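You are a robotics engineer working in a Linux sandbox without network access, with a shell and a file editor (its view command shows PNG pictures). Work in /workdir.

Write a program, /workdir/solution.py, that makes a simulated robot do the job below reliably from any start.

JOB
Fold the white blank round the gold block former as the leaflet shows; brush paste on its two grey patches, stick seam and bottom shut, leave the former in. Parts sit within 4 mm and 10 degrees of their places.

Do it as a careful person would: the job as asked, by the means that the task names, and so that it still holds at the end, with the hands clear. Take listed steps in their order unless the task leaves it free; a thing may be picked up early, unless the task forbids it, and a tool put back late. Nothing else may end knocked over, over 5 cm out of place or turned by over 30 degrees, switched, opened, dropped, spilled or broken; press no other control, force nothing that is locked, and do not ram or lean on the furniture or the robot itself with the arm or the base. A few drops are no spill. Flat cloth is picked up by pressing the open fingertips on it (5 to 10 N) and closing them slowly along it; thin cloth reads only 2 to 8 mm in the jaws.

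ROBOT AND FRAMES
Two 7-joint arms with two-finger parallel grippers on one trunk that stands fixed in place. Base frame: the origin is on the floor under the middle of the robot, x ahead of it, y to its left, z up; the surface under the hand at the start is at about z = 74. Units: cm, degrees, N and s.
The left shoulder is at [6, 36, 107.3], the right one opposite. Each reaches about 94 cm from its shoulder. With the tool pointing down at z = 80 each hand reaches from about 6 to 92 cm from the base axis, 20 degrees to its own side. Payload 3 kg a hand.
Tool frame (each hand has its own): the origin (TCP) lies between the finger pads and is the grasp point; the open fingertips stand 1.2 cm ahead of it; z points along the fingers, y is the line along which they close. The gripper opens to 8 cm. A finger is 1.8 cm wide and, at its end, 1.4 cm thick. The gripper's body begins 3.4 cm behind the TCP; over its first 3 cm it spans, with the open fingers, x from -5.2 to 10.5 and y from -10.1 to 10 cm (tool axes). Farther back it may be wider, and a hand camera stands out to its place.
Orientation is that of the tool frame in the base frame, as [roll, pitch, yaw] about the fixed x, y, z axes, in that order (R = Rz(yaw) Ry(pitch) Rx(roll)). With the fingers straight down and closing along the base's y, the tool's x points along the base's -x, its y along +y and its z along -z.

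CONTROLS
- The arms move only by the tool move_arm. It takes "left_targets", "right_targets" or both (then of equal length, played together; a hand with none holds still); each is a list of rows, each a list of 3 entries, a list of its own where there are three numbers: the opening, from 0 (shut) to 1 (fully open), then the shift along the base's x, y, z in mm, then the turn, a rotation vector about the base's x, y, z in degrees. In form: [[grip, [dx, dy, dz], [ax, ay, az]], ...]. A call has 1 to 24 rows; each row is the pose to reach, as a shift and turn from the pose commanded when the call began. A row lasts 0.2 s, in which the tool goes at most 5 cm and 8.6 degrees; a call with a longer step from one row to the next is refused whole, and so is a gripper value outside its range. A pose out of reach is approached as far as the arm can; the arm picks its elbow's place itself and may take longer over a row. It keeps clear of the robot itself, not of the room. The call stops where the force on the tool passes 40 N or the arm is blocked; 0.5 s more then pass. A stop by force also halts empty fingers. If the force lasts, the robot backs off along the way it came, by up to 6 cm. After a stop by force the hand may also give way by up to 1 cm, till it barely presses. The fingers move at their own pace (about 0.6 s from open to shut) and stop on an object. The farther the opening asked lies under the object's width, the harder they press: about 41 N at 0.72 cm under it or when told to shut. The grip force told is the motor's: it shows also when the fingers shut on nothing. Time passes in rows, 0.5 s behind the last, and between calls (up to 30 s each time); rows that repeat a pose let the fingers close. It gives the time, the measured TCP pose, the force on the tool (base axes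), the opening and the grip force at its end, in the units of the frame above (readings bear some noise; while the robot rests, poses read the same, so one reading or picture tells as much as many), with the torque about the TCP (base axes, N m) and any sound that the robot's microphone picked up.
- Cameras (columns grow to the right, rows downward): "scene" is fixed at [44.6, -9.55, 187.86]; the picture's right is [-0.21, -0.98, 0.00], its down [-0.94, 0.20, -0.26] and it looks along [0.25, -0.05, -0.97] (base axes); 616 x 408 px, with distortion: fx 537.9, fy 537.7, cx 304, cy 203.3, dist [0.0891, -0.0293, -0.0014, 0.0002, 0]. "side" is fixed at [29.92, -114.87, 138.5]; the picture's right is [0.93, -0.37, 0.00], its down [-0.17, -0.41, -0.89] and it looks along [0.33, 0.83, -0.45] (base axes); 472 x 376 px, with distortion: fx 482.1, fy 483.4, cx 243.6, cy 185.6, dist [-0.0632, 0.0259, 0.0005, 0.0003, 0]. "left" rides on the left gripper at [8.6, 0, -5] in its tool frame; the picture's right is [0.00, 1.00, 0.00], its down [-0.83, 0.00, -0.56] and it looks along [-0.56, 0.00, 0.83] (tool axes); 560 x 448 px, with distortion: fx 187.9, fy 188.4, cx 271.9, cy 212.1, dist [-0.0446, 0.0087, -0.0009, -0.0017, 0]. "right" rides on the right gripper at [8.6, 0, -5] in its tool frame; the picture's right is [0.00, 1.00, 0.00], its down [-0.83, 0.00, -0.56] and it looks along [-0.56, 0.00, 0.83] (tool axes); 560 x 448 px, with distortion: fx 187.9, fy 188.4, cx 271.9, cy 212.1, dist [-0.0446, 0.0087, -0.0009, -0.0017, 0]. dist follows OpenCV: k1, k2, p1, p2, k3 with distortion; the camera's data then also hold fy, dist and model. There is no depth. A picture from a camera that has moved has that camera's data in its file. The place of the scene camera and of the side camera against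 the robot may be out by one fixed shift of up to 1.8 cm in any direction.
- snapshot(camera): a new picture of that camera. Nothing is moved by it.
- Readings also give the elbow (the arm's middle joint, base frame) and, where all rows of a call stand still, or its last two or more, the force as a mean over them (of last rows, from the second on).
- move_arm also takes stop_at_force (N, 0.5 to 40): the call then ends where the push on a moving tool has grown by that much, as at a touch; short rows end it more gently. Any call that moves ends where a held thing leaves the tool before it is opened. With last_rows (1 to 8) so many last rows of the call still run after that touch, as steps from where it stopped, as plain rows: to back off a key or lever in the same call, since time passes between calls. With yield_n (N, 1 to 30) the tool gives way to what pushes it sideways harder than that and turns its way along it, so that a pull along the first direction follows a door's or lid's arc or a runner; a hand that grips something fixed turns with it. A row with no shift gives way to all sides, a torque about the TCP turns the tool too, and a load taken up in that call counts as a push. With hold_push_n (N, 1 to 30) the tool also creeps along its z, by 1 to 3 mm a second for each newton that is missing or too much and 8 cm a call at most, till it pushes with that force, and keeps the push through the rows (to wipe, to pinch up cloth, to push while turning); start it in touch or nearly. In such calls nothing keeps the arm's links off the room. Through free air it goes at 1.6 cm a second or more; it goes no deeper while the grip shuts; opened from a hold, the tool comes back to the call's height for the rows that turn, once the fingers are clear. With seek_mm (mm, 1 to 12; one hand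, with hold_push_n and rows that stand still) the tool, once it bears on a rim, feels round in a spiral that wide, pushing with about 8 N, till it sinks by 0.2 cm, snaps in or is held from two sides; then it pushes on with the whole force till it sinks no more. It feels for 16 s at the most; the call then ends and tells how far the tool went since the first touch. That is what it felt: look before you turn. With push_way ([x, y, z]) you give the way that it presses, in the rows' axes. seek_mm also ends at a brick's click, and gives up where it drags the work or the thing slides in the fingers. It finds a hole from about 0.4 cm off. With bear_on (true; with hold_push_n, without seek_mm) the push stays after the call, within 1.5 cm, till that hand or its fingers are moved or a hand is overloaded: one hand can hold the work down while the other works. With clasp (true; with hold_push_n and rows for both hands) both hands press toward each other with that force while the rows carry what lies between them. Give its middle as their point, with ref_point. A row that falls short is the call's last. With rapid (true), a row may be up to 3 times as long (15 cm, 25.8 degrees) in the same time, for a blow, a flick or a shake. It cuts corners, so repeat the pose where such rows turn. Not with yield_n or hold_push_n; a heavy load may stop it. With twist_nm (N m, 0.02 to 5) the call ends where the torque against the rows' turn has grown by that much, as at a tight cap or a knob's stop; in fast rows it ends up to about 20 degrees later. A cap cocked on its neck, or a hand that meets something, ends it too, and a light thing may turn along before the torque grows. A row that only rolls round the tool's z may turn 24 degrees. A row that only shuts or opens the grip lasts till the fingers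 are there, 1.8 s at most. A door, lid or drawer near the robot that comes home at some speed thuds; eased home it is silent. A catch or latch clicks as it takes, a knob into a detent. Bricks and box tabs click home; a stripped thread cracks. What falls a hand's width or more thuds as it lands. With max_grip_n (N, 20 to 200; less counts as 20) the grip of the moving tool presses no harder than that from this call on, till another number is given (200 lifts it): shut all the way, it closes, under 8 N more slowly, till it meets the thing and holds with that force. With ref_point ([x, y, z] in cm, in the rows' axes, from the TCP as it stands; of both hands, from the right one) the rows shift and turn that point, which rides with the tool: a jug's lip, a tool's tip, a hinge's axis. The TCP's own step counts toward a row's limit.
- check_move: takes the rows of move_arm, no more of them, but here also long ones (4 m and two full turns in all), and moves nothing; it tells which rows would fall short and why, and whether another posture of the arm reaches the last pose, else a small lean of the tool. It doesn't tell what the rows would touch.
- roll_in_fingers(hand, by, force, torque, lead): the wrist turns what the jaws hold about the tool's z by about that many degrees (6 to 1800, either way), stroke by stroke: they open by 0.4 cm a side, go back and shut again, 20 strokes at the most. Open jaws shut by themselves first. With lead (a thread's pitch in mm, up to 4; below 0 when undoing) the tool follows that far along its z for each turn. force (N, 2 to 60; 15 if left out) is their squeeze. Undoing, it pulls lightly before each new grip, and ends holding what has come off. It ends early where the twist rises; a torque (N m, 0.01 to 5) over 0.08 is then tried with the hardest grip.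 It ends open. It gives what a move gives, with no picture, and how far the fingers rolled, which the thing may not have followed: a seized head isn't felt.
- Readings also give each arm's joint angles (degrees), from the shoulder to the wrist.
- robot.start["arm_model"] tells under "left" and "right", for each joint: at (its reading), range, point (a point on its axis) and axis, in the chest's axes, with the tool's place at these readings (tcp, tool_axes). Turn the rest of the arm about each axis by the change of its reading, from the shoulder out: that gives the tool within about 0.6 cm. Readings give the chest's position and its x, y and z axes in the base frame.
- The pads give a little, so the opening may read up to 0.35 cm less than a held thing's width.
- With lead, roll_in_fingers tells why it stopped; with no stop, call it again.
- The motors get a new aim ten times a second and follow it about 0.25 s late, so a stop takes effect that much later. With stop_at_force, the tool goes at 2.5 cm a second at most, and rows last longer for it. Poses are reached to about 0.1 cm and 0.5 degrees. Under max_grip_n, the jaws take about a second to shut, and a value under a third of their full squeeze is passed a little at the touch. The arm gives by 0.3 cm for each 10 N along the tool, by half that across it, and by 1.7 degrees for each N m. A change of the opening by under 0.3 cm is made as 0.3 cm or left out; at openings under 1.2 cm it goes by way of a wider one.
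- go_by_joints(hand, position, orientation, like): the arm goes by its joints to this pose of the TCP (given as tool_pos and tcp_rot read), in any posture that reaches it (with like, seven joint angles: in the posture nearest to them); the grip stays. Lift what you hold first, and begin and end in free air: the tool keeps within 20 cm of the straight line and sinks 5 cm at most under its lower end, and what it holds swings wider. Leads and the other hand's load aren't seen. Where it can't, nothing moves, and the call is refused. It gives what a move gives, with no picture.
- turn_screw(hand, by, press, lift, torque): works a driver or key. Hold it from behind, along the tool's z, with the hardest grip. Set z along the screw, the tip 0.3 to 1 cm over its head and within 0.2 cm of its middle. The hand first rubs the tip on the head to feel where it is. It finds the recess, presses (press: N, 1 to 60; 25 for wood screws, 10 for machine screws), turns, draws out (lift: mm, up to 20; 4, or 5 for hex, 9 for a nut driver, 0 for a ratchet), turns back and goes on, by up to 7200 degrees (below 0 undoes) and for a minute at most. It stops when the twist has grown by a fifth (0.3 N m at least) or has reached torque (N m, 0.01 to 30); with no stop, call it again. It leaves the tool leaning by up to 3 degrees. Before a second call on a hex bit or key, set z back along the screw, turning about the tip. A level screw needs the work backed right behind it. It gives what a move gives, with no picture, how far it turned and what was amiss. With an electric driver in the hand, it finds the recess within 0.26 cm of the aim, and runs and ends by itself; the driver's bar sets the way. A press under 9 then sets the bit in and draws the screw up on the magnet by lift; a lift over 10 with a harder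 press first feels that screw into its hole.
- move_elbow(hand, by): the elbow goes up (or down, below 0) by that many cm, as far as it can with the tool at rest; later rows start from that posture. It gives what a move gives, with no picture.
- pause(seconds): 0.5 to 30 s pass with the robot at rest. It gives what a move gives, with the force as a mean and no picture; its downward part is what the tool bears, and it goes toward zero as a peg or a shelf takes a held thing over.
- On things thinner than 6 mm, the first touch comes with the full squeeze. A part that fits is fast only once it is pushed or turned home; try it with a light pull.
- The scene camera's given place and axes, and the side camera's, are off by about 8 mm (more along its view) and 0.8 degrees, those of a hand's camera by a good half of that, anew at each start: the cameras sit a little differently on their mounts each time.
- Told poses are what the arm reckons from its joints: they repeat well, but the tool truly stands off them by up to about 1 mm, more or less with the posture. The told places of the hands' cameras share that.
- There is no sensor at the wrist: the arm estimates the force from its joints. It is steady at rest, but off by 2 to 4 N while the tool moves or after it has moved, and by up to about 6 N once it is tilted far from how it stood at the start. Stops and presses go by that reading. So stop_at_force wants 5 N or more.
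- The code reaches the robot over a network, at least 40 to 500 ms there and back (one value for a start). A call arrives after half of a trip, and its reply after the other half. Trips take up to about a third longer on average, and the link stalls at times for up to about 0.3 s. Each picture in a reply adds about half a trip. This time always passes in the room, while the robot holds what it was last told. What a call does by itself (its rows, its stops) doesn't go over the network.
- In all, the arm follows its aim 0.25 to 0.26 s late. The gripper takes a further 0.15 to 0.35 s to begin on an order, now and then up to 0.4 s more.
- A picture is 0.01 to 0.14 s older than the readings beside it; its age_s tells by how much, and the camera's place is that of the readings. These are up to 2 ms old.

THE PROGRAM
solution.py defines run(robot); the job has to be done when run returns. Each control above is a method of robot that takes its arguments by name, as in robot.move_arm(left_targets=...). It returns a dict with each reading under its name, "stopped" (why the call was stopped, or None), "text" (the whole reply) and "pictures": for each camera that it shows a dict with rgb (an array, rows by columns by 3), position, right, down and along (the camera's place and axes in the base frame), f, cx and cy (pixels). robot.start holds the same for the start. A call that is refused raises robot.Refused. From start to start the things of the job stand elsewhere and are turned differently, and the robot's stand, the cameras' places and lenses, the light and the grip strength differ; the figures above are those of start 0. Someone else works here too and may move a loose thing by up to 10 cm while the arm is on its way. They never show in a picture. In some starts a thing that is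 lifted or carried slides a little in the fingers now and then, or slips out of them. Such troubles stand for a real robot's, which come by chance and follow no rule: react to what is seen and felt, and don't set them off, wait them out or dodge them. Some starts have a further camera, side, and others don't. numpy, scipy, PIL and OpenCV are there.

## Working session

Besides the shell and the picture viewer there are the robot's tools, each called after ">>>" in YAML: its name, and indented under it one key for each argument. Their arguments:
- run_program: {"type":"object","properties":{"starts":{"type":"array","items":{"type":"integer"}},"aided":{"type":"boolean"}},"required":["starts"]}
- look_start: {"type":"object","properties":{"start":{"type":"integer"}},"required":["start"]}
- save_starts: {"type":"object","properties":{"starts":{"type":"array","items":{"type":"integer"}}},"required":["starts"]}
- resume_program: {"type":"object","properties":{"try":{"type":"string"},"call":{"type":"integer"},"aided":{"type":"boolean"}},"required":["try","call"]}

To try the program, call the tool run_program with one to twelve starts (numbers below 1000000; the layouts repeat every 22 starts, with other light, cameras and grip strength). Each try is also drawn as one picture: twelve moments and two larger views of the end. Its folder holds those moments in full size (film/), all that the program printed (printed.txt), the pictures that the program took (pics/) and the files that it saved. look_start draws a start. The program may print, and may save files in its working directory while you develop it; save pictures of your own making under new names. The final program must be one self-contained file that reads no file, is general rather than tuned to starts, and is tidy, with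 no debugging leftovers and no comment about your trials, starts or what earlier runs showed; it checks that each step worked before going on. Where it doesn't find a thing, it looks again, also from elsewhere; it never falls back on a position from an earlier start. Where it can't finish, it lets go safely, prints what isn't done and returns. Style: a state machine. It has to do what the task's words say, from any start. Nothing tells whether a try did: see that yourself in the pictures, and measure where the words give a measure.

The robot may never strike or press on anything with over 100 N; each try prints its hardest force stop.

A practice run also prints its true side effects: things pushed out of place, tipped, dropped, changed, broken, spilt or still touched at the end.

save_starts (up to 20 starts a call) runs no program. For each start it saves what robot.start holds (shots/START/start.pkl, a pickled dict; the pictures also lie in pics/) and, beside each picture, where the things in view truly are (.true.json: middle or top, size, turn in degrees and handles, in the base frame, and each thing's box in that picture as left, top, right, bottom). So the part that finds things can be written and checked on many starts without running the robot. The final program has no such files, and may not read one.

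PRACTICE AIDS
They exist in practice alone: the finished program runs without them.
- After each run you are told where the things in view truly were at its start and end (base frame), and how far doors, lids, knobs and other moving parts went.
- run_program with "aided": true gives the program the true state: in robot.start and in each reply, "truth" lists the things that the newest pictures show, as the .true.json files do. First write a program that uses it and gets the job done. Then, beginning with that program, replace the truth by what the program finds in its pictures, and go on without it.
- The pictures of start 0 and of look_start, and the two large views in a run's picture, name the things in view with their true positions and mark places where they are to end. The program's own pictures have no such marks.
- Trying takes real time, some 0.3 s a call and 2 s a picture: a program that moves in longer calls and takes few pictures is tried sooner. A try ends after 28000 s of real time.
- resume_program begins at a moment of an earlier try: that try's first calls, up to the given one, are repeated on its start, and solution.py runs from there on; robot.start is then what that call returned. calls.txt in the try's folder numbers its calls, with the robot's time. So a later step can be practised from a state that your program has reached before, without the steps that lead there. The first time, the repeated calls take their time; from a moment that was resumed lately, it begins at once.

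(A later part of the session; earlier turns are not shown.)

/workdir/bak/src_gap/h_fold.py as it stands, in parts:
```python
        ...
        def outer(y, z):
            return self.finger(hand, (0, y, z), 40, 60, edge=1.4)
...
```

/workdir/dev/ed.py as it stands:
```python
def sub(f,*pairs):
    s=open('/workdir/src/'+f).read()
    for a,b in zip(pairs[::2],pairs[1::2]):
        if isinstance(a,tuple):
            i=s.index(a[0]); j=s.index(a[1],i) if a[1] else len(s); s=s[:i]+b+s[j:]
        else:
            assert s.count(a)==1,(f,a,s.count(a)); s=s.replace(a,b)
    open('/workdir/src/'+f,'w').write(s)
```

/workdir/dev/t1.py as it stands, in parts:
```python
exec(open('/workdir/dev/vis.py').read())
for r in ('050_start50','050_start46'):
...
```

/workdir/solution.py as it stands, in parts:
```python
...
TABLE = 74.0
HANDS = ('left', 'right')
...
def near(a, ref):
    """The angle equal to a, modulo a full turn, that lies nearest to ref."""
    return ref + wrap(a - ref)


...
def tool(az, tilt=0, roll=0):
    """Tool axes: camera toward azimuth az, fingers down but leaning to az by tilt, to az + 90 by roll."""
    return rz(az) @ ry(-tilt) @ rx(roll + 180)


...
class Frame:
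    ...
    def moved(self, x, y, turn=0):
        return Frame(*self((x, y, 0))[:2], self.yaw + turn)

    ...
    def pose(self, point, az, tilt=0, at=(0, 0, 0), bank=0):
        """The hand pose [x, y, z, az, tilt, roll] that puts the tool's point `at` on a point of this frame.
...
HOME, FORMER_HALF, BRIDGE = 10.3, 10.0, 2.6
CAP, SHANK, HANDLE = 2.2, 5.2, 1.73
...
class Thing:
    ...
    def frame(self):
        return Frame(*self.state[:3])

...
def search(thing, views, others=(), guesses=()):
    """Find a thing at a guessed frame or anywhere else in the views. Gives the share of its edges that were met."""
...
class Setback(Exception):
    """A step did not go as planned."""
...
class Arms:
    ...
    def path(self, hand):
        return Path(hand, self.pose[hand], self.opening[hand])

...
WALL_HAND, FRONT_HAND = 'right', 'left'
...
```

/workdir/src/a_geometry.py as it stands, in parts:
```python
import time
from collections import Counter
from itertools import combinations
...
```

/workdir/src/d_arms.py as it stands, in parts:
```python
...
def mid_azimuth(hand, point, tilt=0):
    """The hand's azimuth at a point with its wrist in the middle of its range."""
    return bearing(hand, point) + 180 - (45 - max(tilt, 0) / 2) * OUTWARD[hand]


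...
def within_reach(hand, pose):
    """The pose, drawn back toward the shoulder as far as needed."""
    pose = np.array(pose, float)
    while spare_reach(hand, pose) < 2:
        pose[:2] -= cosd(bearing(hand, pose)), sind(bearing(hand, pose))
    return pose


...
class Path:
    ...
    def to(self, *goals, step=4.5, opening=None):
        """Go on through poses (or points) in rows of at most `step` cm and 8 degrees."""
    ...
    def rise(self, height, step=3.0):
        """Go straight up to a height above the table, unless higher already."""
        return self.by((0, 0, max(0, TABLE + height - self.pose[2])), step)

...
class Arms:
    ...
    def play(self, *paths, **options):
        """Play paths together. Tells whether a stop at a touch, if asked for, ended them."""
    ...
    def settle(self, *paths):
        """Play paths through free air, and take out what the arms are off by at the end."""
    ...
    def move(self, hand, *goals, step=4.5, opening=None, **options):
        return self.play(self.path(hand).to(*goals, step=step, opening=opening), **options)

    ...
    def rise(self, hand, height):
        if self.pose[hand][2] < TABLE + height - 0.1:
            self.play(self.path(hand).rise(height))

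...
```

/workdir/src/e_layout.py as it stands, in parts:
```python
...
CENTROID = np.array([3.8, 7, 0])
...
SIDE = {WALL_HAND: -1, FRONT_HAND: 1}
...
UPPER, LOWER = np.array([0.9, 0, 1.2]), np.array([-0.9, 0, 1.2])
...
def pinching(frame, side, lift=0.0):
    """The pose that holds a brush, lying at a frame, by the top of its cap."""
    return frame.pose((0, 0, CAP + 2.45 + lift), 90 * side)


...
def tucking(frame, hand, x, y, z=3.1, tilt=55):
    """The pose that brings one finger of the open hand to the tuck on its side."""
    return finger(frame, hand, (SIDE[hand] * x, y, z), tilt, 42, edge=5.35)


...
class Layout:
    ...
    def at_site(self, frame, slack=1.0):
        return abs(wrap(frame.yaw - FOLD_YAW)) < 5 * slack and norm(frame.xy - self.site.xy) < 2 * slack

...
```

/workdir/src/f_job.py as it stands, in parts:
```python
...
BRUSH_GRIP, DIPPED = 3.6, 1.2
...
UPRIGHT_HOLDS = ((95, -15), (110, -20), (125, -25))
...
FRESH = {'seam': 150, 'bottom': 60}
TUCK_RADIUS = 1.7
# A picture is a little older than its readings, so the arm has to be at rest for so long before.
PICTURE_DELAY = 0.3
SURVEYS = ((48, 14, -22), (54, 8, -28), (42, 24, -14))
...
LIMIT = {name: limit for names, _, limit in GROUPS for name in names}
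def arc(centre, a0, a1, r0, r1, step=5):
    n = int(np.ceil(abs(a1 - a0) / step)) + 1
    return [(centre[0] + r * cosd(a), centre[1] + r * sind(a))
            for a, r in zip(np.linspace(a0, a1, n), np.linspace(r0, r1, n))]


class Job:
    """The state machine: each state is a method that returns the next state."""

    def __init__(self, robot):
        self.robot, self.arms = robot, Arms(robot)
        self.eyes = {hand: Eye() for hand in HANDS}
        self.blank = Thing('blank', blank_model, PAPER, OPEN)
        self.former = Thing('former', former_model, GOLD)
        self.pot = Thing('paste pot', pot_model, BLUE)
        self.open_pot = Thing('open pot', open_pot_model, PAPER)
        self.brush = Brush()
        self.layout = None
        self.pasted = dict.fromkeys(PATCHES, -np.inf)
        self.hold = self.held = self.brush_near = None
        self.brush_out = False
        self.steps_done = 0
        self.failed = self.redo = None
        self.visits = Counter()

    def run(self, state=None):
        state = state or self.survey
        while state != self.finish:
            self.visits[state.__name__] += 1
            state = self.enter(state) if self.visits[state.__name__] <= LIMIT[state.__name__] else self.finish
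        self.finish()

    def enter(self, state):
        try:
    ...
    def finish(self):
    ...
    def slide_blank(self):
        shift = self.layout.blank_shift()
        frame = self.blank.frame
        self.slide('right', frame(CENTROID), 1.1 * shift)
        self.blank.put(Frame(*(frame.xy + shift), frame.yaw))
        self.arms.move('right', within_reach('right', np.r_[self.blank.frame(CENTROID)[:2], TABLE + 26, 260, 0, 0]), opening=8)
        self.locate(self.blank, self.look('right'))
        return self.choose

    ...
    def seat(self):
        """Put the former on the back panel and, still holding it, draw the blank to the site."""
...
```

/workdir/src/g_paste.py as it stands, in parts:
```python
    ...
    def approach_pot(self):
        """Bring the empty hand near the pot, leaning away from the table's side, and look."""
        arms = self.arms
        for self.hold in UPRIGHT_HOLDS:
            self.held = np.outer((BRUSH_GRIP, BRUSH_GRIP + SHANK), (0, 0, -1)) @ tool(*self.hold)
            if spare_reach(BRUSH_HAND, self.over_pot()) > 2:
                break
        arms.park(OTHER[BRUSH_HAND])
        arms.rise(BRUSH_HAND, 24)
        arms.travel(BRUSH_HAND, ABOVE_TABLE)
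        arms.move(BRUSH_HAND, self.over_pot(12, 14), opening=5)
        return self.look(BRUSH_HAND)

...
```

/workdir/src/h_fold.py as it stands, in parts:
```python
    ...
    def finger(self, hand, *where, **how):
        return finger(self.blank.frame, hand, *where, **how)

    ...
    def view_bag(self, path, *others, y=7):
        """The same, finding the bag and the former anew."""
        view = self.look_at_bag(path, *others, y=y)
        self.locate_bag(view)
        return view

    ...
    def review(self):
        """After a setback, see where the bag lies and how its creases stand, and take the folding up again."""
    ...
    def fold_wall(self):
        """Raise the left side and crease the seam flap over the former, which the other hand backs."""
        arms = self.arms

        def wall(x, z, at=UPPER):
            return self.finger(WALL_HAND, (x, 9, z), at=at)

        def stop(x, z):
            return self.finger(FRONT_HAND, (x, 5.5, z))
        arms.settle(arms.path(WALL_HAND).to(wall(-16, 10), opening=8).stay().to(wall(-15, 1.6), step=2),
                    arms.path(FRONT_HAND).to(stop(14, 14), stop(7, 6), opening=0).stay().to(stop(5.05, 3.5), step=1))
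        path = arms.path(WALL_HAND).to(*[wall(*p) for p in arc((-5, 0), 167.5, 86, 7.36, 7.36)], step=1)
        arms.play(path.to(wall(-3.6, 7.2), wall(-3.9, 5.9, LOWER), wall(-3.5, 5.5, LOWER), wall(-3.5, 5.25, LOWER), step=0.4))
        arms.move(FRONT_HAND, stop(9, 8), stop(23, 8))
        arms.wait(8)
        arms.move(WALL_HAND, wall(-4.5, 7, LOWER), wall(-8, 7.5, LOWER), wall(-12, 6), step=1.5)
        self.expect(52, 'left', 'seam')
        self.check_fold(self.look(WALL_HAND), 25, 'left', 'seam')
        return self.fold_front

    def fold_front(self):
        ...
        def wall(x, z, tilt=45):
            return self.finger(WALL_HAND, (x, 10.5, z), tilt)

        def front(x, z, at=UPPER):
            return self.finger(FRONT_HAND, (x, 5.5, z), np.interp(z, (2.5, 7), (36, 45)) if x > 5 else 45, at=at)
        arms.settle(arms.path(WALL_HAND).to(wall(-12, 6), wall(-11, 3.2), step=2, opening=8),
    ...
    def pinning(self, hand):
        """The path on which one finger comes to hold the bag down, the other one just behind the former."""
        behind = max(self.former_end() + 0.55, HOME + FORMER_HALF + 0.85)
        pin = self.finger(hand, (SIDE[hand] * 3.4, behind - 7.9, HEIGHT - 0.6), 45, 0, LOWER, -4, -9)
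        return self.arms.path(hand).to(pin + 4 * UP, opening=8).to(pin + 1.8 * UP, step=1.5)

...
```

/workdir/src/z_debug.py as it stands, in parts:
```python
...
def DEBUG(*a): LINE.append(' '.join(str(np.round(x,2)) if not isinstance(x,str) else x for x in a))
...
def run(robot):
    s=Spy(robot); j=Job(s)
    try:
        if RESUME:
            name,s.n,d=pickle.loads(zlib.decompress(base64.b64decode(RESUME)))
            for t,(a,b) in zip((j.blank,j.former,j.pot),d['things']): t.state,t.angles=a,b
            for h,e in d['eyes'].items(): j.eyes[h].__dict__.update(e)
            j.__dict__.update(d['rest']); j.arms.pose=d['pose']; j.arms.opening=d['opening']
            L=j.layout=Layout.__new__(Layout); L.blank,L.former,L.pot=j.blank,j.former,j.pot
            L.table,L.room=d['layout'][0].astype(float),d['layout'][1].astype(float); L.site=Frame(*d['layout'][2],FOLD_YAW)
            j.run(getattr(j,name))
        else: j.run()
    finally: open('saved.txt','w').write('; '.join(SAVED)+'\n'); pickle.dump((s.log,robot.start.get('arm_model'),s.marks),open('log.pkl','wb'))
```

```bash
cd /workdir; cp -r src bak/src_051; cat > dev/e1.py <<'E'
import sys; sys.path.insert(0,'/workdir/dev')
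from ed import sub
sub('a_geometry.py','import time\n','''"""Fold a block-bottom paper bag round its former and paste it shut.

The job is a state machine (class Job). When all goes well, its states run in this order:

    survey                                  find the blank, the former and the pot; map the bare table
    choose, slide_blank, slide_former,
        relay, seat                         set the former on the back panel; draw both within reach of both hands
    take_brush, stroke, dip, check_paste    paste the two grey patches and put the brush back
    fold_wall, fold_front, press_seam       close the tube
    fold_tucks, fold_inner, fold_outer,
        press_bottom, inspect               close the bottom
    finish                                  get the hands clear and report

A state whose check fails raises Setback. The hands then retreat, and the job goes on from a new look: survey,
find_brush (with move_brush and lift_brush, for a fallen brush) or review. Each state may be entered only so often.

Things are found by laying models of them on their edges in the pictures of the hand cameras.
Units are cm, degrees, N and s.
"""
import time
''')
sub('f_job.py',
"""        self.visits = Counter()

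    def run(self, state=None):
        state = state or self.survey
        while state != self.finish:
            self.visits[state.__name__] += 1
            state = self.enter(state) if self.visits[state.__name__] <= LIMIT[state.__name__] else self.finish
        self.finish()
""","""        self.visits = Counter()
        self.state = self.survey

    def run(self):
        while self.state != self.finish:
            name = self.state.__name__
            self.visits[name] += 1
            self.state = self.enter(self.state) if self.visits[name] <= LIMIT[name] else self.finish
        self.finish()
""")
sub('z_debug.py',"""            j.run(getattr(j,name))
        else: j.run()""","""            j.state=getattr(j,name)
        j.run()""")
sub('h_fold.py',
"""            return self.finger(WALL_HAND, (x, 9, z), at=at)
""","""            return self.finger(WALL_HAND, (x, 9, z), scoop_tilt(z) if x < -5 else 45, at=at)
""",
"wall(-15, 1.6)","wall(-15, 1.3)","167.5, 86","169.8, 86",
"np.interp(z, (2.5, 7), (36, 45)) if x > 5","scoop_tilt(z) if x > 5")
sub('f_job.py',"""

class Job:""","""

def scoop_tilt(height):
    \"\"\"A finger stands steeper near the table, so that its tip gets under the paper's edge.\"\"\"
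    return np.interp(height, (2.5, 7), (36, 45))


class Job:""")
E
python3 dev/e1.py
cat > build.sh <<'E'
cd /workdir; if [ "$1" = final ]; then cat src/[a-y]_*.py | grep -v '^ *DEBUG(' > solution.py; else cat src/[a-z]_*.py > solution.py; fi; python3 -m py_compile solution.py; rm -rf __pycache__
E
sh build.sh final; awk 'length>120{print FILENAME":"FNR": "$0}' src/[a-y]_*.py | grep -v DEBUG; python3 -m pyflakes solution.py 2>&1 | head; for n in $(grep -oP '^\s*def \K\w+|^[A-Z_, ]+(?= =)' solution.py | tr -d ',' ); do c=$(grep -cw $n solution.py); [ $c -lt 2 ] && echo unused $n; done
```

```text
src/d_arms.py:191:             self.reply = self.robot.go_by_joints(hand=hand, position=pose[:3].tolist(), orientation=orientation.tolist(),
src/e_layout.py:197:         spots = [Frame(x, y, yaw) for x in range(44, 77, 4) for y in range(-36, 9, 4) for yaw in (0, 45, 90, 135, 180, 315)]
src/f_job.py:165:             if search(thing, views[2:], others, [thing.frame] + [other.frame.moved(0, -HOME) for other in others]) < 0.6:
src/f_job.py:179:         return self.layout.at_site(self.blank.frame, slack) and (abs(offset) < slack * np.array([0.14, 0.25, 0.8])).all()
src/f_job.py:216:         self.arms.move('right', within_reach('right', np.r_[self.blank.frame(CENTROID)[:2], TABLE + 26, 260, 0, 0]), opening=8)
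src/f_job.py:289:             side = min(options, key=lambda s: abs(near(blank.yaw + 90 * s, mid_azimuth(hand, seat.xy)) - arms.pose[hand][3]))
src/g_paste.py:141:         ways = [(hand, side, np.r_[point, tool_angles(axes @ tool(90 * side))]) for hand in HANDS[::-1] for side in (1, -1)]
src/g_paste.py:153:         arms.play(arms.path(hand).rise(13, 1.5).to(pinching(spot, side, 8), step=3).to(pinching(spot, side, 1), step=1.5))
src/h_fold.py:81:         arms.play(path.to(wall(-3.6, 7.2), wall(-3.9, 5.9, LOWER), wall(-3.5, 5.5, LOWER), wall(-3.5, 5.25, LOWER), step=0.4))
src/h_fold.py:102:         up = arc((5, 0), 5.4, 30, 14.85, 14.5, 3) + arc((5, 0), 34, 55, 14.3, 13.2, 4) + arc((5, 0), 59, 110, 13.2, 12.9, 4)
src/h_fold.py:141:         path = arms.path(hand).to(self.finger(hand, (SIDE[hand] * 12, 6, 12)), tucking(frame, hand, 10, -1.8, 8), opening=8)
src/h_fold.py:158:         self.view_bag(lift, path.to(self.blank.frame.pose((13, -2, 10), 0)).to(self.blank.frame.pose((11, -2, 4), 0), step=2))
python3.13: No module named pyflakes
unused __call__
```

```bash
cd /workdir; cat > dev/e1.py <<'E'
import sys; sys.path.insert(0,'/workdir/dev')
from ed import sub
sub('d_arms.py',"""position=pose[:3].tolist(), orientation=orientation.tolist(),
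                                                 like=[float(angle) for angle in like])""","""position=pose[:3].tolist(),
                                                 orientation=orientation.tolist(), like=np.array(like).tolist())""")
sub('e_layout.py',"""for y in range(-36, 9, 4) for yaw in (0, 45, 90, 135, 180, 315)]""","""for y in range(-36, 9, 4)
                 for yaw in (0, 45, 90, 135, 180, 315)]""")
sub('f_job.py',
"""            if search(thing, views[2:], others, [thing.frame] + [other.frame.moved(0, -HOME) for other in others]) < 0.6:
""","""            guesses = [thing.frame] + [other.frame.moved(0, -HOME) for other in others]
            if search(thing, views[2:], others, guesses) < 0.6:
""",
"""        return self.layout.at_site(self.blank.frame, slack) and (abs(offset) < slack * np.array([0.14, 0.25, 0.8])).all()
""","""        return self.layout.at_site(self.blank.frame, slack) and (abs(offset) < slack * SEAT_TOLERANCE).all()
""",
"TUCK_RADIUS = 1.7\n","TUCK_RADIUS = 1.7\nSEAT_TOLERANCE = np.array([0.14, 0.25, 0.8])\n",
"""        self.arms.move('right', within_reach('right', np.r_[self.blank.frame(CENTROID)[:2], TABLE + 26, 260, 0, 0]), opening=8)
""","""        above = np.r_[self.blank.frame(CENTROID)[:2], TABLE + 26, 260, 0, 0]
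        self.arms.move('right', within_reach('right', above), opening=8)
""",
"""            side = min(options, key=lambda s: abs(near(blank.yaw + 90 * s, mid_azimuth(hand, seat.xy)) - arms.pose[hand][3]))
""","""            middle = mid_azimuth(hand, seat.xy)
            side = min(options, key=lambda s: abs(near(blank.yaw + 90 * s, middle) - arms.pose[hand][3]))
""")
sub('g_paste.py',
"""tool(90 * side))]) for hand in HANDS[::-1] for side in (1, -1)]""","""tool(90 * side))])
                for hand in HANDS[::-1] for side in (1, -1)]""",
"""        arms.play(arms.path(hand).rise(13, 1.5).to(pinching(spot, side, 8), step=3).to(pinching(spot, side, 1), step=1.5))
""","""        path = arms.path(hand).rise(13, 1.5).to(pinching(spot, side, 8), step=3)
        arms.play(path.to(pinching(spot, side, 1), step=1.5))
""",
"""        for self.hold in UPRIGHT_HOLDS:
            self.held = np.outer((BRUSH_GRIP, BRUSH_GRIP + SHANK), (0, 0, -1)) @ tool(*self.hold)
""","""        for hold in UPRIGHT_HOLDS:
            self.hold, self.held = hold, np.outer((BRUSH_GRIP, BRUSH_GRIP + SHANK), (0, 0, -1)) @ tool(*hold)
""")
sub('h_fold.py',
"""        arms.play(path.to(wall(-3.6, 7.2), wall(-3.9, 5.9, LOWER), wall(-3.5, 5.5, LOWER), wall(-3.5, 5.25, LOWER), step=0.4))
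""","""        crease = [wall(x, z, LOWER) for x, z in ((-3.9, 5.9), (-3.5, 5.5), (-3.5, 5.25))]
        arms.play(path.to(wall(-3.6, 7.2), *crease, step=0.4))
""",
"""        up = arc((5, 0), 5.4, 30, 14.85, 14.5, 3) + arc((5, 0), 34, 55, 14.3, 13.2, 4) + arc((5, 0), 59, 110, 13.2, 12.9, 4)
""","""        up = (arc((5, 0), 5.4, 30, 14.85, 14.5, 3) + arc((5, 0), 34, 55, 14.3, 13.2, 4)
              + arc((5, 0), 59, 110, 13.2, 12.9, 4))
""",
"""        path = arms.path(hand).to(self.finger(hand, (SIDE[hand] * 12, 6, 12)), tucking(frame, hand, 10, -1.8, 8), opening=8)
        arms.settle(path.to(tucking(frame, hand, 6, -1.8), step=1.5), self.pinning(other))
""","""        path = arms.path(hand).to(self.finger(hand, (SIDE[hand] * 12, 6, 12)), opening=8)
        path.to(tucking(frame, hand, 10, -1.8, 8)).to(tucking(frame, hand, 6, -1.8), step=1.5)
        arms.settle(path, self.pinning(other))
""",
"""        self.view_bag(lift, path.to(self.blank.frame.pose((13, -2, 10), 0)).to(self.blank.frame.pose((11, -2, 4), 0), step=2))
""","""        frame = self.blank.frame
        self.view_bag(lift, path.to(frame.pose((13, -2, 10), 0)).to(frame.pose((11, -2, 4), 0), step=2))
""")
E
python3 dev/e1.py; sh build.sh final; awk 'length>120{print FILENAME":"FNR": "$0}' solution.py; wc solution.py; sh build.sh
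```

```text
 1692  9435 80566 solution.py
```

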